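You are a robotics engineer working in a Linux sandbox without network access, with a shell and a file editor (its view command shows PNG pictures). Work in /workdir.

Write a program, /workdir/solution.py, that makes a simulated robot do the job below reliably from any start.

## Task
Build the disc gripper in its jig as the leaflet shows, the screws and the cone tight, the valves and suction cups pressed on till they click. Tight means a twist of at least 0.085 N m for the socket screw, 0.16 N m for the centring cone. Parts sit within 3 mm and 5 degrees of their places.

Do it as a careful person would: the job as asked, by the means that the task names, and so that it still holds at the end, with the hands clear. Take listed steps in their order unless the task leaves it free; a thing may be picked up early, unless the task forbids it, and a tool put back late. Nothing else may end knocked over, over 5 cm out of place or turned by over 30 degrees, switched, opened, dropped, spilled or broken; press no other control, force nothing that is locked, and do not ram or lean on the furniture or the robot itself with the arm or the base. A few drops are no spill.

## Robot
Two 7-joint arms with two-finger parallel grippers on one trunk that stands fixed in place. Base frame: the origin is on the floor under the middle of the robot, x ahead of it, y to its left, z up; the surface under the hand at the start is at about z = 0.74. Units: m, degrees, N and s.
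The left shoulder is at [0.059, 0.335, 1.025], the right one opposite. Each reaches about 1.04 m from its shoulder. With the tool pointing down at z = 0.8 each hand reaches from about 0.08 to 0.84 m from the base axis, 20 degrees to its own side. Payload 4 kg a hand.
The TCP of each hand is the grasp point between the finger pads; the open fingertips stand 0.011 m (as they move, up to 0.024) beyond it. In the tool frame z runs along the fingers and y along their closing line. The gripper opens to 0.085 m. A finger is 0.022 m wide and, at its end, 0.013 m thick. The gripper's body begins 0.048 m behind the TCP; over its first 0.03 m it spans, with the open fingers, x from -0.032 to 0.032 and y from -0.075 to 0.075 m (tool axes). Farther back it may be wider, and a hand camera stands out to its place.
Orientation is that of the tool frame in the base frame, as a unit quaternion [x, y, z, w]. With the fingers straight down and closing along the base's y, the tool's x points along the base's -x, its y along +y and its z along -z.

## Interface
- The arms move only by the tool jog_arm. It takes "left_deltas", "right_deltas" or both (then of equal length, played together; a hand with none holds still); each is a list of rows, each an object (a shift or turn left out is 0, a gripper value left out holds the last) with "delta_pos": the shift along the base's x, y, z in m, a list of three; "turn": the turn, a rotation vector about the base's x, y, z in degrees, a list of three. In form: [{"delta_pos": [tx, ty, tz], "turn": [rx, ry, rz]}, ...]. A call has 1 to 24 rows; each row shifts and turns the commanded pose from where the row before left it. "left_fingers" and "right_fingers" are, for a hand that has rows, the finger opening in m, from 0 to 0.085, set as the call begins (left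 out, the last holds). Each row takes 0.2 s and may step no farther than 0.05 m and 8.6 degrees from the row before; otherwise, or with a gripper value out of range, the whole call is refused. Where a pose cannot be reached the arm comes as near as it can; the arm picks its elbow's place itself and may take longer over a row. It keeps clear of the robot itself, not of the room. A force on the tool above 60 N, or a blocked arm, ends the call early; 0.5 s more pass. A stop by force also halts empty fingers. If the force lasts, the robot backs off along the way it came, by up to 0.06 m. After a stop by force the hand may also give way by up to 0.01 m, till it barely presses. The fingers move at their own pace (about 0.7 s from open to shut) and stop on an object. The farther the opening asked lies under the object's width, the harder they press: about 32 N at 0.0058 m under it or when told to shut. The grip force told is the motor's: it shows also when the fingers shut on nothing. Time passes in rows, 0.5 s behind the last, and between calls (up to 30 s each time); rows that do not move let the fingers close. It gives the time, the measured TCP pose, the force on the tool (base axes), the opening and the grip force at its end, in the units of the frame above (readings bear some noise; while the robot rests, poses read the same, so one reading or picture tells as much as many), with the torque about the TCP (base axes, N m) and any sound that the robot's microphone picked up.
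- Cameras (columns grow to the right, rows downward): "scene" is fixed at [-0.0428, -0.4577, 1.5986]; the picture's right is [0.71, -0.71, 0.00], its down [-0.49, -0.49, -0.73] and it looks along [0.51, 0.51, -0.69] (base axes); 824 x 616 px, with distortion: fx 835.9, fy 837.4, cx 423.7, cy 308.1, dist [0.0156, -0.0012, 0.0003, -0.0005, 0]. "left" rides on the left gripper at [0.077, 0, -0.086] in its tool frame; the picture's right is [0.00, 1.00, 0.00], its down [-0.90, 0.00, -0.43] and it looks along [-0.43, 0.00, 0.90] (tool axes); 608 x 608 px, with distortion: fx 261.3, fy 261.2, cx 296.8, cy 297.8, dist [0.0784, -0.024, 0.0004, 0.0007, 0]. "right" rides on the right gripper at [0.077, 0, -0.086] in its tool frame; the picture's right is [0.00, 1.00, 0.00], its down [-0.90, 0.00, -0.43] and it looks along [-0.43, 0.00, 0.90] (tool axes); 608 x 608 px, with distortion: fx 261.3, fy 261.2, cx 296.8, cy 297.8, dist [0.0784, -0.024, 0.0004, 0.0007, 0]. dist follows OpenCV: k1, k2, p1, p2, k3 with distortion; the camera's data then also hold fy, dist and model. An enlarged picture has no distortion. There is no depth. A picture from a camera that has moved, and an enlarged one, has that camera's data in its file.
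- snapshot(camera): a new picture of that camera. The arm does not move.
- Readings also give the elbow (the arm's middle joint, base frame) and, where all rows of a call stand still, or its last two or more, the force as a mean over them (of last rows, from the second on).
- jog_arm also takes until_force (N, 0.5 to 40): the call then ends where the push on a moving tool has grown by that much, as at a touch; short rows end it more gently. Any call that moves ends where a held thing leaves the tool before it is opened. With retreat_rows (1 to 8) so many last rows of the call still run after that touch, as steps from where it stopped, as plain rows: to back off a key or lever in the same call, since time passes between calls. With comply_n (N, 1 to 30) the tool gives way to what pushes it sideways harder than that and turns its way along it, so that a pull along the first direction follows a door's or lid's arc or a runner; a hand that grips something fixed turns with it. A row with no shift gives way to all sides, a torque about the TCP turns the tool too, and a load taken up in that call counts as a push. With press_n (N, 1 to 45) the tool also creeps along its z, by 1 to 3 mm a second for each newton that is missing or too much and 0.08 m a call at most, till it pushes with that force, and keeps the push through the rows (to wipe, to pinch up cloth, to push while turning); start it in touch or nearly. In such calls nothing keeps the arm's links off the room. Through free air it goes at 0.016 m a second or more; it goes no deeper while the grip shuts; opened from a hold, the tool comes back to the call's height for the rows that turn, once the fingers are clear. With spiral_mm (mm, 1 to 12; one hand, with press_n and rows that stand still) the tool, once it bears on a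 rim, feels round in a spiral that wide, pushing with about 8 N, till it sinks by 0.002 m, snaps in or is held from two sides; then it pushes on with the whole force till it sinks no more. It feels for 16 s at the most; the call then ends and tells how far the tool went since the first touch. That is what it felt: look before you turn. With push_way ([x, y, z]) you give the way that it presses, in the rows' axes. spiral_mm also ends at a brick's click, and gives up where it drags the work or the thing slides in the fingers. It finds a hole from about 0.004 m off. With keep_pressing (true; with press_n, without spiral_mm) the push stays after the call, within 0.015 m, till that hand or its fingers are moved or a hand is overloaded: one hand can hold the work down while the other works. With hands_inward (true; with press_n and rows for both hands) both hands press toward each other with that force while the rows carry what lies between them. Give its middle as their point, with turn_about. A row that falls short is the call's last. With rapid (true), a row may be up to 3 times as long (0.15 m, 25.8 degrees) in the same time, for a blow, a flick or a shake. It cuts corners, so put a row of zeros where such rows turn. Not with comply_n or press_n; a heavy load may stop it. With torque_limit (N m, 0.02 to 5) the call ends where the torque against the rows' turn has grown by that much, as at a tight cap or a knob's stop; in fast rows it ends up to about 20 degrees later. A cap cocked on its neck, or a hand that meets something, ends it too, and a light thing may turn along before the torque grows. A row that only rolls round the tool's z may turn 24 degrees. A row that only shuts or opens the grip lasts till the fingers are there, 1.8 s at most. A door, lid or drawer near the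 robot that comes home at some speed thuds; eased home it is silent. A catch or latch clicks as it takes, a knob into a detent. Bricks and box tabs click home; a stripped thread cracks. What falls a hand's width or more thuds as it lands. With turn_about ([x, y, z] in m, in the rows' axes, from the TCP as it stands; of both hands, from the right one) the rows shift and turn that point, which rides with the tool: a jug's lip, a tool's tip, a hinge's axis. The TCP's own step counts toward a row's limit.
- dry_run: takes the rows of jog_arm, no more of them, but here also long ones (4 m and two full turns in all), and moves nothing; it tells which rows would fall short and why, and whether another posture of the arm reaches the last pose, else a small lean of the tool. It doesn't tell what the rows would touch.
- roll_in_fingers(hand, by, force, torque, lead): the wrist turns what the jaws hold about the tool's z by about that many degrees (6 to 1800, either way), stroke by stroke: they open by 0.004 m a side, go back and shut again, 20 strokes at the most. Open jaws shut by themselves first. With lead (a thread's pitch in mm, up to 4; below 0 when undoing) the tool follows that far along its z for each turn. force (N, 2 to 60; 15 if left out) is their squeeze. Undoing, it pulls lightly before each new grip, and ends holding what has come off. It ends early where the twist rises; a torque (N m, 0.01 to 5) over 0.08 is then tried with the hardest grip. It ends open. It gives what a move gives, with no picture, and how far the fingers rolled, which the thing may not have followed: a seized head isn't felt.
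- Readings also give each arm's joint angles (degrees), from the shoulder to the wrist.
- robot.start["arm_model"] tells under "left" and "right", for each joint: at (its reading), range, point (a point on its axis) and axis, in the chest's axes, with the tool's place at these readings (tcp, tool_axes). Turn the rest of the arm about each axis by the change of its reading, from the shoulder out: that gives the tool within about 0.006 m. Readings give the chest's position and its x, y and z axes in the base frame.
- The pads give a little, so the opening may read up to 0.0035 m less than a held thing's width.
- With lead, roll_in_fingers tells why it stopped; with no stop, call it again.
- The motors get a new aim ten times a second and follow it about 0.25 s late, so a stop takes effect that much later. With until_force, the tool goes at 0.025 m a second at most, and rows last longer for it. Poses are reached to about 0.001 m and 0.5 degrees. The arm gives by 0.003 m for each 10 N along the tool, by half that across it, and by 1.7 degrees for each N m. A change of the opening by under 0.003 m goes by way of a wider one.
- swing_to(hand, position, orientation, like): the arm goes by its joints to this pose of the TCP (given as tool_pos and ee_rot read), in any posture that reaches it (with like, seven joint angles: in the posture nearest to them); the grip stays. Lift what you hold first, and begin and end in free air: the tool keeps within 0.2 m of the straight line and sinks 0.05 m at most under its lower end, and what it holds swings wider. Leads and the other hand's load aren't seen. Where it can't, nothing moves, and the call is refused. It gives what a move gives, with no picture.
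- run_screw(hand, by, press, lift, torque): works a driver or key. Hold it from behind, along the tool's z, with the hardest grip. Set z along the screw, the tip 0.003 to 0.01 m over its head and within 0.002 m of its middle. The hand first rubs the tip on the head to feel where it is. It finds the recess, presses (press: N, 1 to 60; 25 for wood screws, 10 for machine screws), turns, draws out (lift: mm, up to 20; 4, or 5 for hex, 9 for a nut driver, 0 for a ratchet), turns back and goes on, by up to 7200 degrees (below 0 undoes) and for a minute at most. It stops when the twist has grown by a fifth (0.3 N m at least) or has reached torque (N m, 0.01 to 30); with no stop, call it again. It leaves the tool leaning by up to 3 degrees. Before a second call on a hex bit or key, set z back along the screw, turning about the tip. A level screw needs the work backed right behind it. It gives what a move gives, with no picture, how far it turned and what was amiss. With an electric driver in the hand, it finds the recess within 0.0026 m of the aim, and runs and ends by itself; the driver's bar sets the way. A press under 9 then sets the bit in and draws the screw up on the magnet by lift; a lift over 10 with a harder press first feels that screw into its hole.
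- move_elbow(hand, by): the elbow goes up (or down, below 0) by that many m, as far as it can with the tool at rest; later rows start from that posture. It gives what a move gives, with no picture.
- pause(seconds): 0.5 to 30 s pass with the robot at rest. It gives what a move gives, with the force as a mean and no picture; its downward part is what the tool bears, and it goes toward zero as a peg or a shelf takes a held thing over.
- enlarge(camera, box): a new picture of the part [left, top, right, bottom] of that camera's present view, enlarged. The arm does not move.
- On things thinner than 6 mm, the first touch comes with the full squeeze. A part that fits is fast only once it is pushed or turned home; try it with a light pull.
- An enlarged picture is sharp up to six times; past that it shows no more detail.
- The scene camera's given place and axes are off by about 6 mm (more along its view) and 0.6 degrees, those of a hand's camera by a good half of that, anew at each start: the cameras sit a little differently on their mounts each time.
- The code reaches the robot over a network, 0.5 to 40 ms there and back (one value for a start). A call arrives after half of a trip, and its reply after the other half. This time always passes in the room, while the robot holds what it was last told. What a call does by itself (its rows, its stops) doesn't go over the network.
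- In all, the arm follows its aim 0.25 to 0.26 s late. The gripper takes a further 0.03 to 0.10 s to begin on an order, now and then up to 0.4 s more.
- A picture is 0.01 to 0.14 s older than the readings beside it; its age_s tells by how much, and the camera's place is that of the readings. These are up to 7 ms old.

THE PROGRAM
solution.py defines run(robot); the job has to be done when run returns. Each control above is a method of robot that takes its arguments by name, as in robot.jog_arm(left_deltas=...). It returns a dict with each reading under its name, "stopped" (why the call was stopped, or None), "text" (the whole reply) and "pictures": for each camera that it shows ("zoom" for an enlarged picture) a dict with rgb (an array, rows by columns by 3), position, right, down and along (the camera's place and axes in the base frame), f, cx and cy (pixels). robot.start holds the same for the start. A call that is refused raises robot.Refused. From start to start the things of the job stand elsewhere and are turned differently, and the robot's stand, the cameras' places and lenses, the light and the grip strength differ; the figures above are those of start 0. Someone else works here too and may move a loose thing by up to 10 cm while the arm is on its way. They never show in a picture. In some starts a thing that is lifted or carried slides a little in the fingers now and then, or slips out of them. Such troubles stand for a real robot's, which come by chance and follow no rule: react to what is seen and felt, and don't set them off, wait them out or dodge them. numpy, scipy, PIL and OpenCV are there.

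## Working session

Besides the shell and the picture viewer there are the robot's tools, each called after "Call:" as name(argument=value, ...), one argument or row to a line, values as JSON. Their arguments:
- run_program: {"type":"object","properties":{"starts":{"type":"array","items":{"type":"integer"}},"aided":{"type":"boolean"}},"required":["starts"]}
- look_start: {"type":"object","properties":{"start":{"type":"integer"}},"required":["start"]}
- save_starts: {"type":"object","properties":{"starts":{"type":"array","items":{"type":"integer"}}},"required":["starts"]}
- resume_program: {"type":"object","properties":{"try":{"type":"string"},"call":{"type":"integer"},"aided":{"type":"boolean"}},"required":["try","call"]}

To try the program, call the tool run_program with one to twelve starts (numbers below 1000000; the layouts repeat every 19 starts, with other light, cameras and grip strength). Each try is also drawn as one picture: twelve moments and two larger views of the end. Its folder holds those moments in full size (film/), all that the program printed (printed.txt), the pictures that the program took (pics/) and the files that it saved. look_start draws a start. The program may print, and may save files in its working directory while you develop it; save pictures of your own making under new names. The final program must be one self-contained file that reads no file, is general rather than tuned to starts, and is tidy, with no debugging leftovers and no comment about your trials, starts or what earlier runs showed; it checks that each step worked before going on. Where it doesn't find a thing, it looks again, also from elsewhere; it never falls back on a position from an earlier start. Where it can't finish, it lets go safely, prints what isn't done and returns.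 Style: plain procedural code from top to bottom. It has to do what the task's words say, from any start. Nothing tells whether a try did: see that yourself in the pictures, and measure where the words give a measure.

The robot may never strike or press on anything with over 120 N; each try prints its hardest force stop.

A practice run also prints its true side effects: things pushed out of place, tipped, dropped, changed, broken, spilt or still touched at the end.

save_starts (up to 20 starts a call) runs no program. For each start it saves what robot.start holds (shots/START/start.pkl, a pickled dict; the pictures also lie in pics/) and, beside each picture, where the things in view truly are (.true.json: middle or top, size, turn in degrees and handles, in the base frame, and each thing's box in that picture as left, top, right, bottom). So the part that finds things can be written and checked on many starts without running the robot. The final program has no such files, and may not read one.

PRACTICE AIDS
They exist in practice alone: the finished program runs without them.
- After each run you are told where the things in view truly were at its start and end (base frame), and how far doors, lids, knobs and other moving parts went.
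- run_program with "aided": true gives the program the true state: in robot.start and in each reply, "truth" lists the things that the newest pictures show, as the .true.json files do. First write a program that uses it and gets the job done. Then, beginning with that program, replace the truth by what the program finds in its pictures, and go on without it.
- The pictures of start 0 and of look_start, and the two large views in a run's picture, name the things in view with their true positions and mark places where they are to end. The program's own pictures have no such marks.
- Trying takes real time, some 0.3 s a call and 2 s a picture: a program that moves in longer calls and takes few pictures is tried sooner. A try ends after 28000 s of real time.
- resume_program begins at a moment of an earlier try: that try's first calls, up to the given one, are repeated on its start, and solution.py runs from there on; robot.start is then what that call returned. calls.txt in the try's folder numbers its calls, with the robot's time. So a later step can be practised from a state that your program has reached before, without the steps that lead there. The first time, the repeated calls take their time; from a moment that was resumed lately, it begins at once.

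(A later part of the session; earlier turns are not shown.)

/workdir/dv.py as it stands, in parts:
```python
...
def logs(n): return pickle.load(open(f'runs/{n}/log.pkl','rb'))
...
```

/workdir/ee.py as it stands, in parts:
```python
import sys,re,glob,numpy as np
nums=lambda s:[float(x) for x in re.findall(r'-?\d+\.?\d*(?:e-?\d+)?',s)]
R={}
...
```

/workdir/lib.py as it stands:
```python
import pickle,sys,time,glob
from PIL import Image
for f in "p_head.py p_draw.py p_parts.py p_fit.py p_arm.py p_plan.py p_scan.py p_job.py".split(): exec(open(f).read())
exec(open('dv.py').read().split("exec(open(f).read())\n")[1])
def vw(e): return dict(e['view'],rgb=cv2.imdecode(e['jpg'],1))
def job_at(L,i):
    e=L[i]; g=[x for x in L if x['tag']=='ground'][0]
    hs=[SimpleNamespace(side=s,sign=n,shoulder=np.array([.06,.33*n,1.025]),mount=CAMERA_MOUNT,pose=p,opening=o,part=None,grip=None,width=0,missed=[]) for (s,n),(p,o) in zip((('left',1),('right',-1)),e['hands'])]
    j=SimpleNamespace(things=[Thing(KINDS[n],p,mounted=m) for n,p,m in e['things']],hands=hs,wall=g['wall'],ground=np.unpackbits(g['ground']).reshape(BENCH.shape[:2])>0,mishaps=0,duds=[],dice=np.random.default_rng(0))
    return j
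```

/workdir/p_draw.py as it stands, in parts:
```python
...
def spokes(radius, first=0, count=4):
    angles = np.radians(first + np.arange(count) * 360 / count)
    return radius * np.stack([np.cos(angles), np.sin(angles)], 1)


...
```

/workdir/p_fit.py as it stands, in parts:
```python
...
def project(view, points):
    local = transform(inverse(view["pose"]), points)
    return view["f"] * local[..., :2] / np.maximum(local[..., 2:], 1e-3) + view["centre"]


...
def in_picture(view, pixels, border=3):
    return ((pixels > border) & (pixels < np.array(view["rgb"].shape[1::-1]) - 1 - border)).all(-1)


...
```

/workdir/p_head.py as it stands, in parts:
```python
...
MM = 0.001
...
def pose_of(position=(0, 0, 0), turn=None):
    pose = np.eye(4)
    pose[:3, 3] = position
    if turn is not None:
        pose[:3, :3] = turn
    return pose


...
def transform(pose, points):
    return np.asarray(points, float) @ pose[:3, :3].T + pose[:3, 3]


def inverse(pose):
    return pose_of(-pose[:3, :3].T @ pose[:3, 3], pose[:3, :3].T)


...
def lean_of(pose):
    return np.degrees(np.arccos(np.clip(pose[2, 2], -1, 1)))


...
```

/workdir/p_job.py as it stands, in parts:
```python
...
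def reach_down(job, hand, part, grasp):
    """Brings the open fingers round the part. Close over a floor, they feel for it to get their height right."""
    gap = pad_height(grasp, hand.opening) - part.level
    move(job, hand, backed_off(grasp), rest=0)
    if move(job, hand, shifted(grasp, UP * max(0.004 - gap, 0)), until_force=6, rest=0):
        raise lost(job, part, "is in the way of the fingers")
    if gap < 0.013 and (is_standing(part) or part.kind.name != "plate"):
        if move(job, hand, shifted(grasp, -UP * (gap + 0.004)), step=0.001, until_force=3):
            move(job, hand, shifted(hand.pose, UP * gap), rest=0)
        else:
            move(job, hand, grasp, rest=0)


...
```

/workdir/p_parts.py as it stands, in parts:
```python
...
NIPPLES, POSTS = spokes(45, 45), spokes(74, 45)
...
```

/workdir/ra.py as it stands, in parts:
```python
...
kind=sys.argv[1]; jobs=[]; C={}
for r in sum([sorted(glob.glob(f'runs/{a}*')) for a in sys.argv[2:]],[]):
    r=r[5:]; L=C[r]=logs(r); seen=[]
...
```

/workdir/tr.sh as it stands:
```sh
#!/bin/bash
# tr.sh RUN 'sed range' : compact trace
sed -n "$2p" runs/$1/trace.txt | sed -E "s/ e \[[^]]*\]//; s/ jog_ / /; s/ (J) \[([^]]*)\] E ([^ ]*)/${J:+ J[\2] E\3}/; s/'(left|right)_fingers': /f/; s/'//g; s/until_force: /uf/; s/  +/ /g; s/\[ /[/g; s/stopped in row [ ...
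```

View /tmp/a.png

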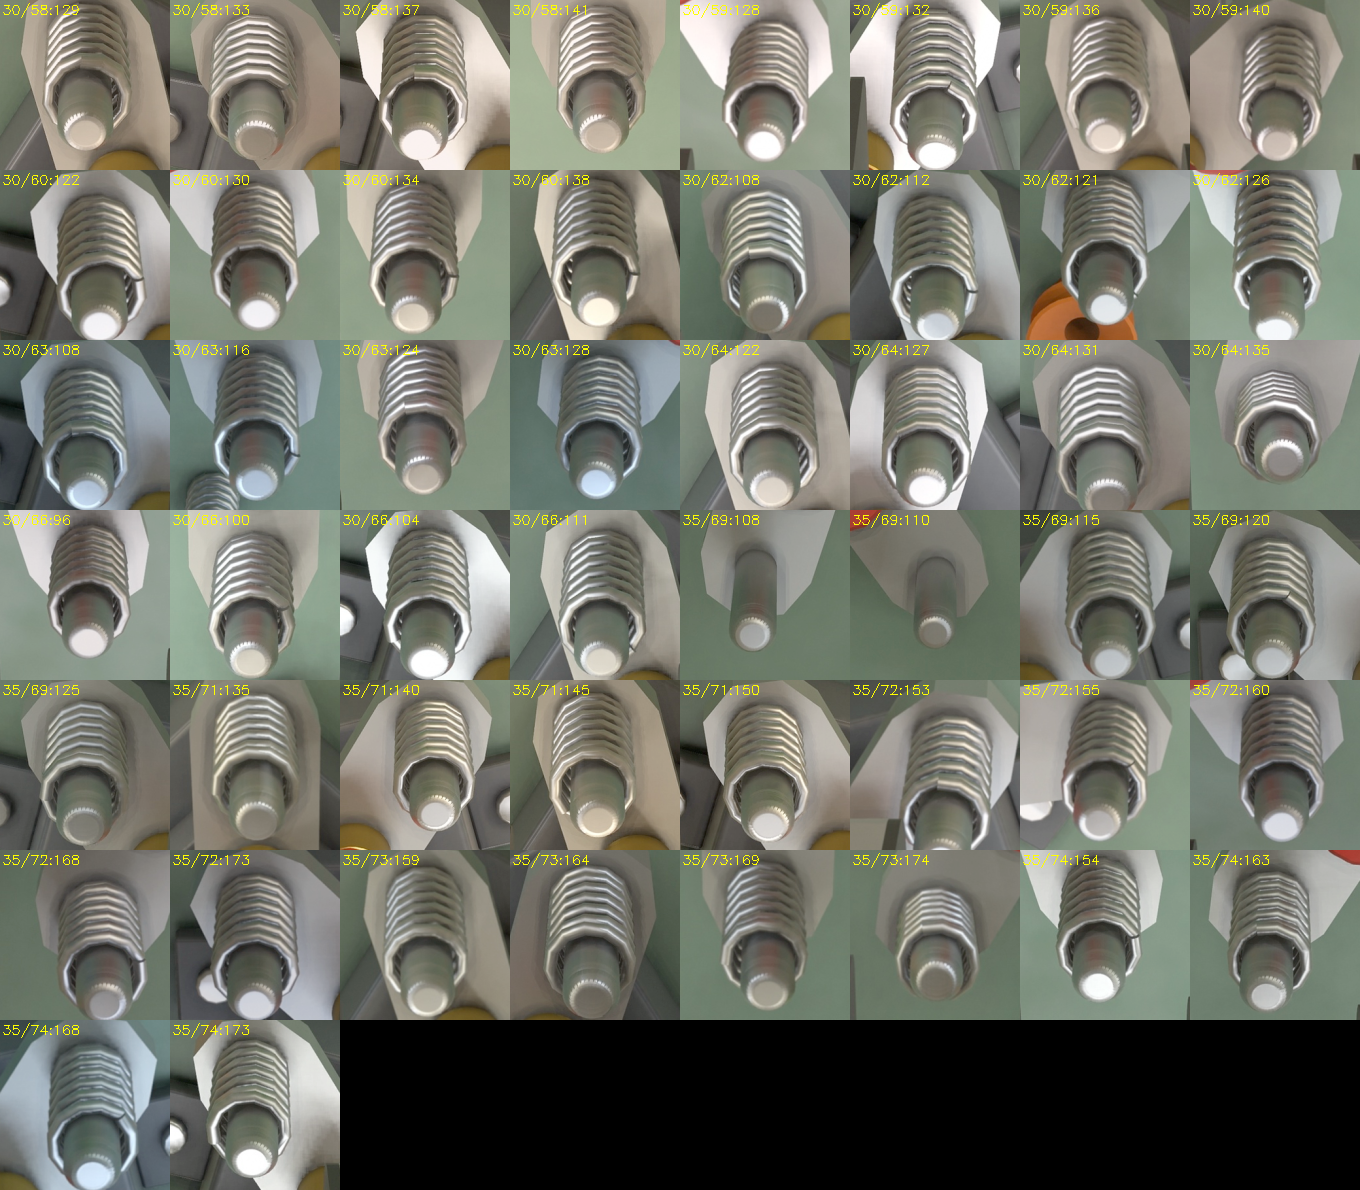

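```bash
cd /workdir && cat > sp2.py <<'E'
exec(open('lib.py').read())
def coils(view, pose):
    toward = transform(inverse(pose), view["pose"][:3, 3])
    lines = spokes(6.6, np.degrees(np.arctan2(toward[1], toward[0])) - 40, 36)[:9]
    points = np.array([[(x, y, z) for z in np.arange(3, 17, 0.2)] for x, y in lines]) * MM
    pixels = project(view, transform(pose, points)).astype(np.float32)
    light = np.log(cv2.remap(view["rgb"], pixels[..., 0], pixels[..., 1], cv2.INTER_LINEAR).mean(2) + 8)
    ripple = ndimage.gaussian_filter1d(light, 1.5) - ndimage.gaussian_filter1d(light, 7)
    return np.median(np.abs(ripple))
R={}
for r in sorted(glob.glob('runs/035*')+glob.glob('runs/03[0-4]*')+glob.glob('runs/028*')):
    try: L=logs(r[5:])
    except: continue
    for i,e in enumerate(L):
        if e['tag']=='m spring' and lean_of(e['pose'])<5:
            R.setdefault('post' if e['guess'][2,3]>.79 else 'bench',[]).append((round(coils(vw(e),e['pose']),3),r[5:],i))
        if e['tag']=='m plate' and e['pose'][2,3]>.79 and r[5:8]=='035' and i<90 and i%3==0:
            v=vw(e)
            for at in POSTS:
                p=e['pose']@pose_of(np.r_[at,8]*MM)
                if in_picture(v,project(v,p[:3,3]),20): R.setdefault('bare(plate view)',[]).append((round(coils(v,p),3),r[5:],i))
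for k,v in R.items():
    v.sort(); print(k,len(v),v[:6],'...',v[len(v)//2],v[-3:])
E
python3 sp2.py; grep -n 'CHECKPOINT cup' runs/035_start74/trace.txt; grep -n 'TROUBLE' runs/035_start74/trace.txt
```

```text
bench 102 [(np.float64(0.002), '030_start64', 116), (np.float64(0.062), '035_start73', 165), (np.float64(0.067), '030_start59', 117), (np.float64(0.068), '032_start4', 73), (np.float64(0.069), '028_start63', 124), (np.float64(0.074), '030_start61', 111)] ... (np.float64(0.121), '035_start72', 161) [(np.float64(0.258), '030_start62', 105), (np.float64(0.261), '035_start73', 160), (np.float64(0.278), '030_start64', 128)]
post 70 [(np.float64(0.002), '032_start4', 92), (np.float64(0.003), '032_start4', 93), (np.float64(0.003), '032_start4', 94), (np.float64(0.004), '032_start4', 91), (np.float64(0.008), '035_start69', 108), (np.float64(0.01), '028_start68', 116)] ... (np.float64(0.129), '030_start59', 136) [(np.float64(0.23), '028_start66', 102), (np.float64(0.234), '030_start58', 133), (np.float64(0.236), '030_start62', 108)]
bare(plate view) 104 [(np.float64(0.002), '035_start72', 39), (np.float64(0.002), '035_start72', 75), (np.float64(0.002), '035_start74', 45), (np.float64(0.003), '035_start71', 78), (np.float64(0.003), '035_start72', 66), (np.float64(0.003), '035_start73', 39)] ... (np.float64(0.01), '035_start74', 45) [(np.float64(0.015), '035_start69', 27), (np.float64(0.016), '035_start69', 27), (np.float64(0.027), '035_start72', 84)]
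705:CHECKPOINT cup 626
172:!! TROUBLE the key has shifted in the fingers
205:!! TROUBLE the key has shifted in the fingers
222:!! TROUBLE the key needs a fresh grip
242:!! TROUBLE the key has shifted in the fingers
350:!! TROUBLE the key has shifted in the fingers
367:!! TROUBLE the key needs a fresh grip
464:!! TROUBLE the cone has slipped from the fingers
633:!! TROUBLE the spring has shifted in the fingers
796:!! TROUBLE the cup does not click home
870:!! TROUBLE the cup does not click home
```

```bash
cd /workdir && cat >> sp2.py <<'E'
print([(float(a),b,c) for a,b,c in R['post'][:14]])
E
python3 sp2.py | tail -1; W=190 ./tr.sh 035_start74 772,815 T; echo ...; W=190 ./tr.sh 035_start74 850,900 T
```

```text
[(0.002, '032_start4', 92), (0.003, '032_start4', 93), (0.003, '032_start4', 94), (0.004, '032_start4', 91), (0.008, '035_start69', 108), (0.01, '028_start68', 116), (0.012, '035_start69', 110), (0.016, '028_start68', 118), (0.084, '030_start66', 96), (0.094, '028_start68', 102), (0.1, '035_start71', 150), (0.102, '035_start73', 169), (0.104, '030_start66', 104), (0.106, '030_start59', 140)]
#684 1860.0 r {f0.033} [464.8 -32. 859.3] y-135 F [-0.2, -0.4, 0.3] T [0.02, 0.02, 0.01] o 0.0328 0.1 
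#685 1861.8 r [464.4 -32.7 900.3] y-135 F [-0.8, -0.3, 0.4] T [-0.01, 0.0, 0.01] o 0.0328 0.0 
== cup (left, 12.2, 12.2, 12) 0.4
#686 1865.8 r [399.9 -528.6 978.9] y-75 F [0.2, 0.3, 0.1] T [-0.04, 0.01, 0.01] o 0.0328 0.0 
#687 1869.7 l {f0.038} [500.5 123.9 815.2] y105 F [0.1, 0.5, 0.1] T [0.01, -0.01, -0.01] o 0.038 0.0 
 measure cup 186 [-0.7 1.7 0.5 0.1 -0. 0. ] [500.5 123.2 740. ] 0.97 
#689 1871.1 l [499.7 125.9 815.2] y105 F [0.1, -1.5, -0.5] T [0.02, 0.0, 0.0] o 0.038 0.0 
#690 1873.4 l {uf6} [499.7 126. 770.2] y105 F [0.1, 0.6, -0.5] T [-0.01, 0.0, 0.0] o 0.038 0.0 
#691 1876.2 l {uf3} [499.7 126. 764.2] y105 F [0.1, 0.5, -0.3] T [-0.01, -0.02, 0.02] o 0.038 0.5 [TOUCH]
#692 1876.9 l [499.6 126.3 770.4] y105 F [0.0, 0.1, -0.3] T [0.0, -0.03, -0.01] o 0.038 0.0 
#693 1878.8 l {f0.0} [499.6 126.3 770.4] y105 F [0.2, -0.4, -0.6] T [-0.01, 0.01, -0.02] o 0.0245 33.7 
#694 1880.8 l [499.4 125.8 815.2] y105 F [0.5, 0.7, -0.4] T [0.02, -0.01, 0.01] o 0.0245 33.5 
#695 1883.7 l [428.6 111.1 919.6] y135 F [-0.1, 0.6, -0.4] T [-0.01, -0.01, 0.0] o 0.0245 33.7 
 grip cup 187 [-0.3 -0.2 1.4 0.7 -0.1 0. ] [-1.6 -0.2 28.6] 0.93 
 measure plate 188 [1.1 -0.8 -0.8 0. 0. -0.2] [519.4 20.4 803.6] 0.94 
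#698 1891.6 l [465.2 75.2 883.1] y135 F [0.0, -0.6, -0.3] T [0.0, -0.02, 0.0] o 0.0245 34.3 
 measure plate 189 [-0.1 -0.5 1. 0. 0. -0.2] [519.2 19.9 804.6] 0.96 
#700 1896.1 l [465.3 74.8 884.2] y135 F [-0.6, 0.4, -0.7] T [0.0, -0.01, 0.0] o 0.0245 34.2 
#701 1898.7 l {uf4} [465.3 74.8 870. ] y135 F [0.4, 0.1, 0.2] T [-0.02, -0.01, 0.02] o 0.0245 33.7 [TOUCH]
 depth [-0. -0. 3.8 0. -0. 0. ]
#702 1900.9 l {press_n: 12} [465.1 74.9 865.3] y134 F [-2.3, 2.5, 8.0] T [0.08, 0.11, 0.0] o 0.0243 33.8 
#703 1903.0 l {press_n: 20} [467.3 72.2 857.5] y134 F [-2.5, 0.7, 16.2] T [0.12, 0.13, -0.01] o 0.0238 33.5 
#704 1905.2 l {press_n: 30} [468.9 70.6 849.2] y134 F [-3.7, -0.1, 29.3] T [-0.08, 0.04, 0.01] o 0.0238 33.2 
#705 1907.3 l {press_n: 40} [470.3 70.2 833.4] y135 F [-1.8, 0.0, 30.3] T [-0.11, -0.04, 0.02] o 0.0236 33.5 
!! TROUBLE the cup does not click home
 depth [5. -4.6 -32.8 -0.8 -1.2 0. ]
#706 1909.3 l [464.7 74.4 861.3] y134 F [-0.4, 0.6, -1.0] T [-0.02, -0.02, 0.0] o 0.0236 33.9 
#707 1915.2 l [447.2 -128.4 795.6] y210 F [0.9, -0.2, 0.0] T [0.01, 0.02, -0.02] o 0.0236 33.5 
#708 1919.4 l {uf4} [447.8 -129.1 766. ] y210 F [0.0, -0.3, -0.6] T [0.0, -0.01, -0.01] o 0.0236 33.8 
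#709 1921.2 l {f0.033} [447.8 -129.1 766. ] y210 F [-1.0, -0.2, -0.5] T [0.01, 0.0, -0.02] o 0.0331 0.1 
#710 1922.9 l [447.6 -129.1 811.1] y210 F [0.4, 0.8, 0.0] T [0.04, -0.01, 0.03] o 0.0331 0.1 
#711 1929.3 l [399.6 530. 980.3] y75 F [0.6, 0.6, 0.0] T [0.06, 0.01, 0.0] o 0.0331 0.2 
#712 1933.4 r [361.9 -110. 1095.4] y-180 F [0.1, 0.2, -0.2] T [0.02, 0.01, -0.01] o 0.0328 0.1 
 anyhow cup 190 [455.9 -124.5 753. ] tilt 90 head 46 lv 0.74 area 708 1.9
 scan 191 2.6 + [(cup, 448, -132, 753, 90)] - [] cut 0
== cup None 0.0
=h cup 90 (left, 17.3, 0, left, 90, w, np.float64(26.0)) 0.4
#715 1940.6 r [399.9 -530. 979.9] y-75 F [1.0, 0.6, 0.0] T [-0.02, 0.0, 0.01] o 0.0328 0.0 
#716 1946.1 l {f0.039} [459.9 -120.2 811.8] y46 F [0.3, -0.1, 0.2] T [-0.03, -0.02, 0.03] o 0.0392 0.1 
 measure cup 192 [-1. 0.3 0.6 0.1 -0.1 0. ] [447.5 -131.9 753. ] 0.88 
#718 1947.6 l [459.2 -119.6 812. ] y46 F [-0.1, 0.5, 0.3] T [0.01, 0.02, 0.01] o 0.0392 0.0 
#719 1950.0 l {uf6} [459.2 -119.6 766.9] y46 F [0.3, 0.5, 0.3] T [0.0, 0.0, 0.0] o 0.0392 0.1 
#720 1952.2 l {uf3} [459.2 -119.7 763. ] y46 F [0.5, -0.5, 0.3] T [0.02, -0.01, -0.01] o 0.0392 0.0 [TOUCH]
#721 1953.0 l [459.5 -119.8 767. ] y46 F [0.2, -0.2, 0.5] T [-0.03, 0.0, 0.01] o 0.0392 0.1 
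...
#749 2029.8 l {f0.038} [452.1 -126. 814.2] y120 F [0.3, 1.0, 0.0] T [0.02, 0.02, 0.0] o 0.0375 0.0 
 measure cup 198 [-2.1 -0.4 -0.8 -0. -0. 0. ] [449.8 -126.9 740. ] 0.96 
#751 2031.2 l [449.8 -126.9 814.1] y120 F [0.6, 0.0, -0.8] T [0.0, 0.0, 0.0] o 0.0375 0.0 
#752 2033.6 l {uf6} [449.8 -126.9 768.9] y120 F [-0.5, -0.2, -0.5] T [-0.02, -0.03, 0.01] o 0.0375 0.1 
#753 2036.2 l {uf3} [449.9 -126.8 762.5] y120 F [0.0, 0.3, 0.2] T [0.05, 0.0, -0.01] o 0.0375 0.0 [TOUCH]
#754 2036.9 l [449.6 -127. 769.2] y120 F [0.2, -0.4, -0.1] T [0.01, 0.0, 0.02] o 0.0375 0.0 
#755 2038.9 l {f0.0} [449.6 -127. 769.2] y120 F [0.2, 0.1, -1.2] T [0.0, -0.02, 0.02] o 0.0247 34.2 
#756 2040.8 l [449.7 -126.5 814. ] y120 F [-0.1, -0.1, -0.3] T [0.04, -0.01, -0.01] o 0.0247 34.1 
#757 2046.6 l [431.9 108.7 918.6] y135 F [0.2, -0.2, -1.1] T [0.0, 0.01, 0.04] o 0.0247 34.1 
 grip cup 199 [-0. 0.1 2.5 -0.4 -0. 0. ] [1.9 0.1 28.8] 0.91 
 measure plate 200 [-0.6 -0.8 -1.8 -0. 0. 0.4] [518.6 19.1 802.8] 0.92 
#760 2056.9 l [466.3 71.5 882.4] y135 F [0.6, -0.3, -0.1] T [0.0, 0.0, 0.01] o 0.0247 34.0 
 measure plate 201 [-0.1 0.6 -0.3 0. 0. 0.2] [518.6 19.6 802.5] 0.94 
#762 2062.7 l [466.1 71.8 882.1] y135 F [0.8, -0.5, -0.7] T [0.01, -0.01, 0.02] o 0.0247 33.8 
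#763 2065.2 l {uf4} [466.1 71.8 868.8] y135 F [0.4, -1.2, -0.2] T [0.04, -0.03, 0.01] o 0.0247 34.1 [TOUCH]
 depth [0. -0. 4.7 -0. -0. -0. ]
#764 2067.4 l {press_n: 12} [466.1 72.6 865.8] y135 F [-4.2, 2.1, 10.8] T [0.13, 0.15, 0.0] o 0.0247 33.1 
#765 2069.5 l {press_n: 20} [468.3 68.7 853.2] y135 F [2.0, -2.7, 12.4] T [0.02, 0.07, -0.01] o 0.0247 33.8 
#766 2071.7 l {press_n: 30} [469.5 70. 845. ] y135 F [-2.3, 2.0, 29.7] T [-0.03, -0.03, 0.02] o 0.0245 33.5 
#767 2073.8 l {press_n: 40} [470.3 69. 828.3] y135 F [-0.1, 0.1, 24.4] T [-0.02, -0.01, -0.05] o 0.0246 32.2 
!! TROUBLE the cup does not click home
 depth [4.2 -2.8 -35.8 -0.3 -0.9 -0. ]
#768 2075.8 l [467.3 71.7 858.4] y135 F [-0.2, -0.6, 0.5] T [-0.03, -0.02, 0.01] o 0.0245 32.7 
#769 2082.8 l [449.8 -127.4 796. ] y225 F [0.3, 0.2, -0.5] T [0.02, 0.03, 0.01] o 0.0245 32.6 
#770 2087.0 l {uf4} [449.9 -127.4 765.2] y225 F [-0.4, 0.6, 0.4] T [0.01, 0.01, 0.03] o 0.0245 32.8 
#771 2088.7 l {f0.033} [449.9 -127.4 765.2] y225 F [1.5, 0.4, -0.2] T [0.03, 0.01, -0.03] o 0.033 0.0 
#772 2090.5 l [449.9 -127.8 810.4] y225 F [0.6, 0.2, 1.1] T [-0.02, 0.02, 0.0] o 0.033 0.0 
#773 2097.1 l [399.7 530.2 980.2] y75 F [1.0, 0.4, 1.0] T [0.0, -0.02, -0.01] o 0.033 0.1 
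#774 2101.1 r [383.4 -177.2 1095. ] y-180 F [0.8, -0.8, -0.1] T [0.0, 0.01, -0.02] o 0.0341 0.1 
 anyhow cup 202 [469.2 -81.5 753. ] tilt 90 head -122 lv 0.74 area 957 3.1
 scan 203 3.8 + [(cup, 475, -72, 753, 90)] - [] cut 0
== cup None 0.0
=h cup 90 (right, 5.0, -35, left, 90, w, np.float64(22.4)) 0.5
#777 2109.3 r {f0.0354} [499.3 -100.5 803.8] y-212 F [0.2, 0.0, -0.3] T [0.0, -0.02, -0.01] o 0.035 0.0 
 measure cup 204 [1.8 0.9 1.4 0.1 -0. -1.7] [474.4 -69.8 753. ] 0.51 
#779 2111.9 r [497.8 -98.9 803.7] y-214 F [-0.9, -0.2, 0.1] T [-0.01, -0.01, 0.04] o 0.035 0.1 
#780 2114.2 r {uf6} [476.4 -84.6 769. ] y-213 F [0.6, 1.3, -0.2] T [0.03, 0.03, 0.03] o 0.0348 0.0 
#781 2116.2 r {uf3} [476.3 -84.5 764.9] y-214 F [-0.5, 0.0, 0.7] T [-0.06, 0.0, -0.01] o 0.0352 0.3 [TOUCH]
#782 2116.9 r [476.7 -84.7 767.2] y-214 F [-0.7, -0.6, 0.8] T [0.04, 0.02, -0.01] o 0.0352 0.0 
#783 2118.7 r {f0.0} [476.7 -84.7 767.2] y-214 F [-0.3, 0.2, 0.4] T [-0.01, 0.01, 0.01] o 0.0228 33.9 
#784 2120.6 r [496.6 -97.5 804.4] y-214 F [-0.9, -0.2, -0.3] T [0.0, 0.01, 0.01] o 0.0224 33.5 
=h cup 90 (right, 17.0, 0, left, 90, w, np.float64(25.6)) 0.6
=h cup 90 (left, 29.1, -35, left, 0, w, np.float64(25.6)) 0.9
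#785 2127.3 r [449.5 -127.6 794.7] y-270 F [-0.7, -0.4, -0.4] T [-0.02, -0.01, 0.0] o 0.0224 34.3 
#786 2131.0 r {uf4} [449.8 -127.5 771.3] y-270 F [-0.3, 0.3, 0.9] T [0.0, 0.01, 0.0] o 0.0224 33.9 [TOUCH]
#787 2132.7 r {f0.0304} [449.8 -127.5 771.3] y-270 F [0.0, 0.1, 0.3] T [0.02, 0.0, 0.0] o 0.0307 0.0 
#788 2134.5 r [448.9 -128.1 815.9] y-270 F [-0.5, 0.2, 0.4] T [0.03, 0.02, 0.04] o 0.0307 0.1 
#789 2138.3 r [383.1 -178.1 1094.9] y-180 F [0.3, -0.1, 0.1] T [0.02, 0.01, -0.02] o 0.0307 0.1 
 anyhow cup 205 [451. -130.7 753. ] tilt 90 head 179 lv 0.74 area 712 2.1
 scan 206 2.8 + [(cup, 462, -131, 753, 90)] - [] cut 0
== cup None 0.0
```

```bash
cd /workdir && cat > dp.py <<'E'
# dp.py KIND RUNprefix.. : first touch depth / spiral / final depth
import sys,re,glob
nums=lambda s:[float(x) for x in re.findall(r'-?\d+\.?\d*(?:e-?\d+)?',s)]
k=sys.argv[1]
for r in sum([sorted(glob.glob(f'runs/{a}*')) for a in sys.argv[2:]],[]):
    try: T=open(r+'/trace.txt').read().split('\n')
    except: continue
    o=[];cur=None
    for i,l in enumerate(T):
        w=l.split()
        if w[:1]==['grip']: cur=w[1]; g=nums(l)[3]; first=None
        if cur!=k: continue
        if l.startswith('#') and 'until_force' in l and first is None: first=nums(l[l.index('}'):])[2]; zt=first; sp=''
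        if l.startswith('#'): z=nums(l[l.index('['):])[2]
        if 'spiral' in l: sp='S'
        if w[:1]==['depth'] and first is not None:
            d=nums(l)[2]
            if first!='x': o.append(f"| g{g:+.1f} z{zt:.0f} t{d+zt-z:+.1f}"+(f" S{d:+.1f}" if sp else '')); first='x'
            else: o.append(f"P{d:+.1f}")
        if 'TROUBLE' in l: o.append('!'+w[-1])
    if o: print(r[5:8],r[14:],*o)
E
python3 dp.py cup 028 030 035; python3 dp.py valve 030 035
```

```text
028 63 | g-0.0 z858 t-4.0 P-6.6 | g-0.5 z866 t+5.1 P-3.3 | g+0.2 z869 t+6.9 S-1.1 P-4.5 | g+3.2 z863 t-4.0 P-6.4
028 67 | g+0.3 z860 t-4.0 P-6.2 | g+0.4 z869 t+5.9 P-3.3 | g-1.3 z858 t-4.0 P-5.7 | g+3.0 z863 t-4.0 P-6.9
028 68 | g+0.7 z867 t+3.7 P-4.7 | g+1.4 z869 t+6.0 P-3.7 | g-0.4 z868 t+6.1 S-0.8 P-3.1 | g+3.2 z862 t-4.0 P-6.1
030 58 | g+0.1 z862 t-0.6 P-5.6 | g-1.4 z862 t+0.2 P-3.6 | g-0.2 z857 t-4.0 P-2.8 | g-0.3 z867 t+5.2 P-1.1
030 59 | g+2.1 z868 t+3.6 P-2.5 | g+0.3 z861 t+0.4 P-3.6 | g-2.8 z870 t+12.6 S-0.0 P-4.6 | g+0.8 z867 t+5.1 P-3.7
030 60 | g+1.0 z863 t+1.4 P-10.2 | g-2.3 z859 t-0.8 P-1.8 | g+0.7 z866 t+4.3 P-3.0 | g-3.3 z860 t+1.0 P-2.5
030 62 | g+0.7 z863 t+0.5 P-4.9 | g+1.5 z860 t-4.0 P-8.8 | g-1.3 z867 t+5.4 P-0.4 | g-2.7 z862 t+1.5 P-1.1
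030 63 | g+0.5 z864 t+1.9 P-2.2 | g-0.6 z858 t-4.0 P-6.1 | g-0.2 z861 t-1.1 P-1.3 | g-1.0 z861 t-0.9 P-8.9
030 64 | g+0.2 z867 t+4.0 P-3.6 | g-0.9 z861 t+0.1 P-3.8 | g+0.3 z858 t-4.0 P-7.5 | g-1.9 z862 t+2.2 P-0.1
030 66 | g+1.1 z869 t+4.5 P-6.6 | g-0.4 z862 t+2.3 P-2.5 | g-1.4 z861 t+1.2 P-1.3 | g-0.5 z859 t-4.0 P-10.2
035 69 | g-2.4 z860 t-0.7 P-3.8 | g-2.5 z862 t+1.0 P-3.4 | g-3.3 z860 t+1.0 P-1.1 | g-1.1 z865 t+4.1 P-3.1
035 71 | g-1.2 z866 t+4.8 P-1.8 | g-2.3 z863 t+2.3 P-0.6 | g+1.2 z869 t+5.2 P-3.6 | g-0.9 z861 t-0.5 P-6.0
035 72 | g-4.3 z858 t-0.3 P-2.6 | g-0.8 z859 t-3.9 P-6.2 | g+2.3 z872 t+7.8 S-2.9 P-2.9 | g-0.6 z862 t-0.7 P-7.9
035 73 | g-0.2 z868 t+3.7 P-4.6 | g+0.7 z859 t-4.0 P-5.5 | g-0.2 z866 t+4.3 P-4.4 | g+0.9 z868 t+3.2 P-10.6
035 74 | g-1.9 z859 t-0.4 P-6.5 | g-1.6 z860 t-0.3 P-7.2 | g-0.1 z866 t+3.1 P-4.1 | g+1.4 z870 t+3.8 !home P-32.8 | g+2.5 z869 t+4.7 !home P-35.8 | g+0.3 z863 t+0.2 P-4.3
030 58 | g+0.2 z847 t+7.0 S+0.4 P+0.4 | g+0.4 z841 t+0.0 P-2.2 | g-0.6 z839 t-0.2 P-5.9 | g+0.2 z841 t+0.2 P-0.4
030 59 | g-0.8 z848 t+8.8 S+2.0 P+0.9 | g-1.2 z847 t+8.0 S+1.6 P+0.2 | g+1.0 z841 t+1.8 P-0.8 | g-1.1 z840 t+0.2 P-0.5
030 60 | g+2.6 z841 t-0.5 P-3.2 | g+1.9 z840 t-1.9 P-3.9 | g+0.7 z841 t+0.4 P-0.9 | g-1.8 z845 t+7.4 S+1.5 P+1.5
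030 61 | g-0.2 z841 t+0.9 P-0.3 !fingers !fingers !one !moved !moved !moved !moved !moved !moved !moved !moved !moved !moved !moved !moved
030 62 | g+0.5 z842 t+2.5 P+1.2 | g+0.2 z841 t+1.3 P-1.4 | g+1.4 z840 t-0.6 P-2.9 | g+0.9 z840 t+0.4 P-2.1
030 63 | g-0.6 z848 t+9.1 S+0.8 P+0.8 | g-1.0 z839 t+0.7 P+0.4 | g+3.3 z849 t+4.9 P-4.5 | g-0.5 z842 t+1.4 P-0.6
030 64 | g-1.6 z845 t+5.9 P+0.3 | g+0.4 z846 t+4.7 P-2.0 | g-0.8 z841 t+1.3 P-0.7 | g+2.2 z840 t-4.0 P-7.3 !was
030 66 | g-1.0 z839 t+0.4 P+1.4 | g-0.7 z846 t+6.8 S-0.5 P-0.5 | g+0.6 z841 t+0.9 P-1.3 | g-1.0 z840 t+1.1 P-0.3
035 69 | g+1.4 z847 t+5.4 P-3.2 | g-0.0 z840 t-1.4 P-5.0 | g-1.6 z846 t+8.1 S-0.1 P+1.5 | g-1.7 z841 t+3.7 P+0.6
035 71 | g+2.2 z842 t-0.3 P-3.4 | g+1.4 z849 t+6.0 S-3.1 P-5.6 | g-1.9 z846 t+6.4 S+0.4 P+0.4 | g-0.3 z847 t+4.8 P-4.6 !fingers
035 72 !fingers | g+2.6 z847 t+3.9 P-5.9 | g+0.9 z845 t+5.6 P-0.7 | g-2.3 z847 t+8.8 S-0.1 P-0.1 | g-3.9 z841 t+5.0 P+2.4
035 73 | g+2.0 z847 t+4.6 P-3.0 | g+0.5 z838 t-4.0 P-5.0 | g-0.3 z846 t+6.2 S-0.7 P-0.7 | g+0.3 z841 t-0.4 P-1.1
035 74 | g+2.9 z846 t+3.7 P-3.9 | g+0.5 z841 t+0.7 P-3.1 | g+0.1 z846 t+5.5 P-1.6 | g+1.6 z846 t+4.3 P-3.8
```

```bash
cd /workdir && python3 dp.py block 028 030 035 | cut -c1-120 | paste - - ; python3 dp.py plate 028 030 035 | cut -c1-90| paste - - -; python3 dp.py cone 028 030 035 | cut -c1-90 | paste - - -; python3 dp.py screw 035; n=$(grep -n 'does not go in' runs/035_start71/trace.txt | cut -d: -f1); W=260 ./tr.sh 035_start71 $((n-16)),$((n+3)) T
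```

```text
028 58 | g+0.5 z806 t+1.3	028 59 | g+1.2 z805 t-4.0 !was
028 60 | g+1.9 z807 t+1.3	028 61 | g+0.4 z807 t+0.8
028 62 | g+1.3 z805 t-4.0	028 63 | g-0.7 z804 t-2.2
028 64 | g-0.9 z820 t+15.6 S+1.1 !fingers !was !was !was !was !was !was !was !was !was	028 65 | g-0.9 z805 t+2.9 !put
028 66 | g-5.6 z814 t+18.3 S+5.9	028 67 | g-0.1 z807 t-0.4
028 68 | g-0.8 z804 t-2.2	030 57 | g+1.9 z806 t-1.9
030 58 | g-0.4 z802 t-4.0 !was	030 59 | g+0.9 z808 t+1.2
030 60 | g+0.6 z803 t-4.0	030 61 | g+0.1 z806 t+0.3
030 62 | g+0.7 z806 t-1.0	030 63 | g-0.4 z817 t+11.4 S-0.7
030 64 | g-0.5 z802 t-4.0	030 65 | g-1.1 z801 t-4.0
030 66 | g+0.1 z807 t+1.0	035 69 | g+1.1 z803 t-4.0
035 70 | g-1.3 z819 t+14.6 S-0.3	035 71 !in | g-0.3 z820 t+14.6 S+8.2 | g+1.2 z808 t+0.4
035 72 | g-1.7 z800 t-4.0	035 73 | g-0.4 z802 t-4.0
035 74 | g-0.5 z806 t+0.1	
028 58 | g+0.1 z818 t-4.0	028 59 | g+1.1 z824 t+1.0	028 60 | g+1.2 z824 t+0.4
028 61 | g-1.2 z823 t+1.9	028 62 | g-0.4 z822 t+0.5	028 63 | g+1.3 z825 t+2.3
028 66 | g-3.4 z815 t-4.0	028 67 | g+0.1 z822 t-0.4	028 68 | g-0.1 z824 t+1.9
030 57 !fingers !fingers !fingers | g-1.1 z835 t+13.1 S+0.0 !fingers	030 58 | g-0.4 z823 t+0.2	030 59 | g-0.3 z819 t-4.0
030 60 | g+0.9 z824 t+0.6	030 61 | g-2.0 z822 t+1.2	030 62 | g-0.2 z821 t-0.4
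030 63 | g-1.9 z820 t+0.4	030 64 | g-1.3 z823 t+1.1	030 65 | g-1.1 z822 t+0.7
030 66 | g-0.7 z823 t+1.2	035 69 | g+1.9 z824 t+0.5	035 70 | g+0.1 z822 t+0.8
035 71 | g-0.3 z835 t+14.6 S+0.8	035 72 | g-0.4 z818 t-4.0	035 73 | g-0.2 z822 t+1.2
035 74 | g+3.3 z837 t+12.5 S-0.0		
028 58 | g-0.7 z850 t+3.7 !fingers	028 59 | g-0.1 z851 t+4.0	028 60 | g-0.1 z849 t+3.4
028 61 | g-0.2 z859 t+12.0 S+3.1	028 62 | g+0.5 z851 t+3.5	028 63 | g+0.5 z852 t+4.7 !was
028 66 | g+1.1 z852 t+5.3 !was	028 67 | g+0.9 z852 t+4.2	028 68 | g+0.9 z851 t+3.5
030 58 | g+0.3 z851 t+3.4	030 59 | g-0.1 z858 t+11.1 S+3.8	030 60 | g+0.6 z852 t+5.3
030 61 | g+0.3 z852 t+5.2	030 62 | g-1.1 z850 t+3.6	030 63 | g+2.5 z853 t+4.1
030 64 | g+1.3 z852 t+3.8	030 66 | g-0.5 z850 t+4.2	035 69 | g-0.2 z851 t+3.1
035 71 | g-0.0 z851 t+3.1	035 72 | g+0.1 z852 t+4.3	035 73 | g+0.7 z853 t+3.9 !fingers
035 74 | g+2.2 z854 t+3.1		
035 69 | g-2.9 z844 t+10.9 S+2.9 | g+0.6 z847 t+7.7 S-1.9 P-4.0
035 70 | g-1.9 z834 t+0.2 S+0.7 | g+1.3 z837 t-3.9 S-2.5 P-4.0
035 71 | g-2.3 z835 t-0.1 S-0.3 | g-0.9 z846 t+7.4 S-2.2 !fingers P-4.0
035 72 | g-2.6 z836 t+2.2 S+2.9 | g-4.6 z846 t+10.7 S+1.3 P-4.0 !grip !fingers !fingers !fingers !fingers P-4.0 !grip P-3.9
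035 73 | g-0.4 z835 t-2.5 S-2.9 | g-1.0 z837 t-0.3 S+0.1 !fingers !fingers !fingers !fingers P-4.0 !grip P-3.9 !fingers
035 74 | g-0.5 z835 t-2.0 S-1.2 | g+2.0 z847 t+6.5 S-4.1 !fingers !fingers P-1.6 !grip !fingers !fingers P-4.0 !grip P-4.0 !fingers
== block (left, 6.9, 6.9, 0) 0.3
#77 190.3 r [399.9 -530. 980.1] y-75 F [0.0, -0.3, -0.4] T [-0.02, -0.02, 0.0] o 0.0299 0.0 
#78 191.4 l [400.8 529.3 1019.8] y75 F [0.5, 0.2, -0.4] T [-0.01, -0.01, -0.02] o 0.023 0.0 
#79 194.8 l swin {position: [0.45, 0.3, 1.05], orientation: [-0.2588190451025207, 0.9659258262890682, 1.584809575715882e-17, 5.914589856893348e-17], like: [-5, 20, -30, 95, 10, 70, 120]} [449.5 300.3 1049.6] y30 F [-0.5, 0.2, 0.3] T [-0.01, -0.03, 0.01] o 0.02
#80 198.0 l {f0.069} [372.9 36. 825.2] y1 F [-0.4, 0.2, -1.1] T [-0.03, -0.01, -0.03] o 0.069 0.0 
 measure block 21 [-2.4 -1.6 -0.4 -0.1 -0.2 1.5] [371.7 35. 739.6] 0.9 
#82 199.7 l [371.8 35. 825.7] y2 F [-0.2, 0.3, -0.6] T [0.01, 0.01, 0.03] o 0.069 0.0 
#83 202.0 l {uf6} [371.8 35. 780.6] y2 F [0.6, -0.1, -0.2] T [-0.01, 0.05, -0.01] o 0.069 0.0 
#84 203.9 l {f0.0} [371.8 35. 780.6] y2 F [-0.1, 0.4, 0.4] T [0.05, 0.01, 0.03] o 0.0561 31.5 
#85 205.9 l [371.8 35.1 825.6] y2 F [0.6, 1.1, -2.4] T [0.03, 0.02, 0.02] o 0.0561 31.6 
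#86 209.9 l [469.5 -43.4 861.2] y90 F [0.3, 0.2, -2.2] T [0.01, 0.0, 0.05] o 0.0561 31.3 
 grip block 22 [0.4 -0.1 -0.3 0.3 -0.2 0. ] [0.4 -0.1 40.7] 0.87 
 measure jig 23 [-2.9 -3. -1.7 0. 0.2 -0. ] [466.7 -81.8 740. ] 0.7 
#89 216.7 l [467.1 -81.3 829.7] y90 F [0.6, -0.5, -2.0] T [0.0, 0.0, -0.04] o 0.0561 31.9 
#90 219.2 l {uf8} [467. -81.2 820.3] y90 F [0.5, 0.7, 0.0] T [-0.04, -0.03, -0.05] o 0.0561 31.4 [TOUCH]
#91 227.6 l {press_n: 8, spiral_mm: 4} [468. -75. 813.9] y90 F [0.3, 0.3, 0.6] T [-0.04, -0.03, -0.01] o 0.0561 31.5 [went: [-0.0013, 0.0066, -0.0067], it sank and bears again, or is held from two sides; ]
!! TROUBLE the block does not go in
 depth [1. 6.3 8.2 -0.6 -0.1 0.1]
#92 229.6 l [465.9 -75.6 858. ] y90 F [-0.1, -0.6, -1.3] T [-0.01, 0.01, 0.03] o 0.0561 31.9 
#93 234.6 l [470.2 -252.6 805.9] y210 F [0.7, -0.9, -1.6] T [0.02, 0.02, -0.05] o 0.0561 31.1 
```

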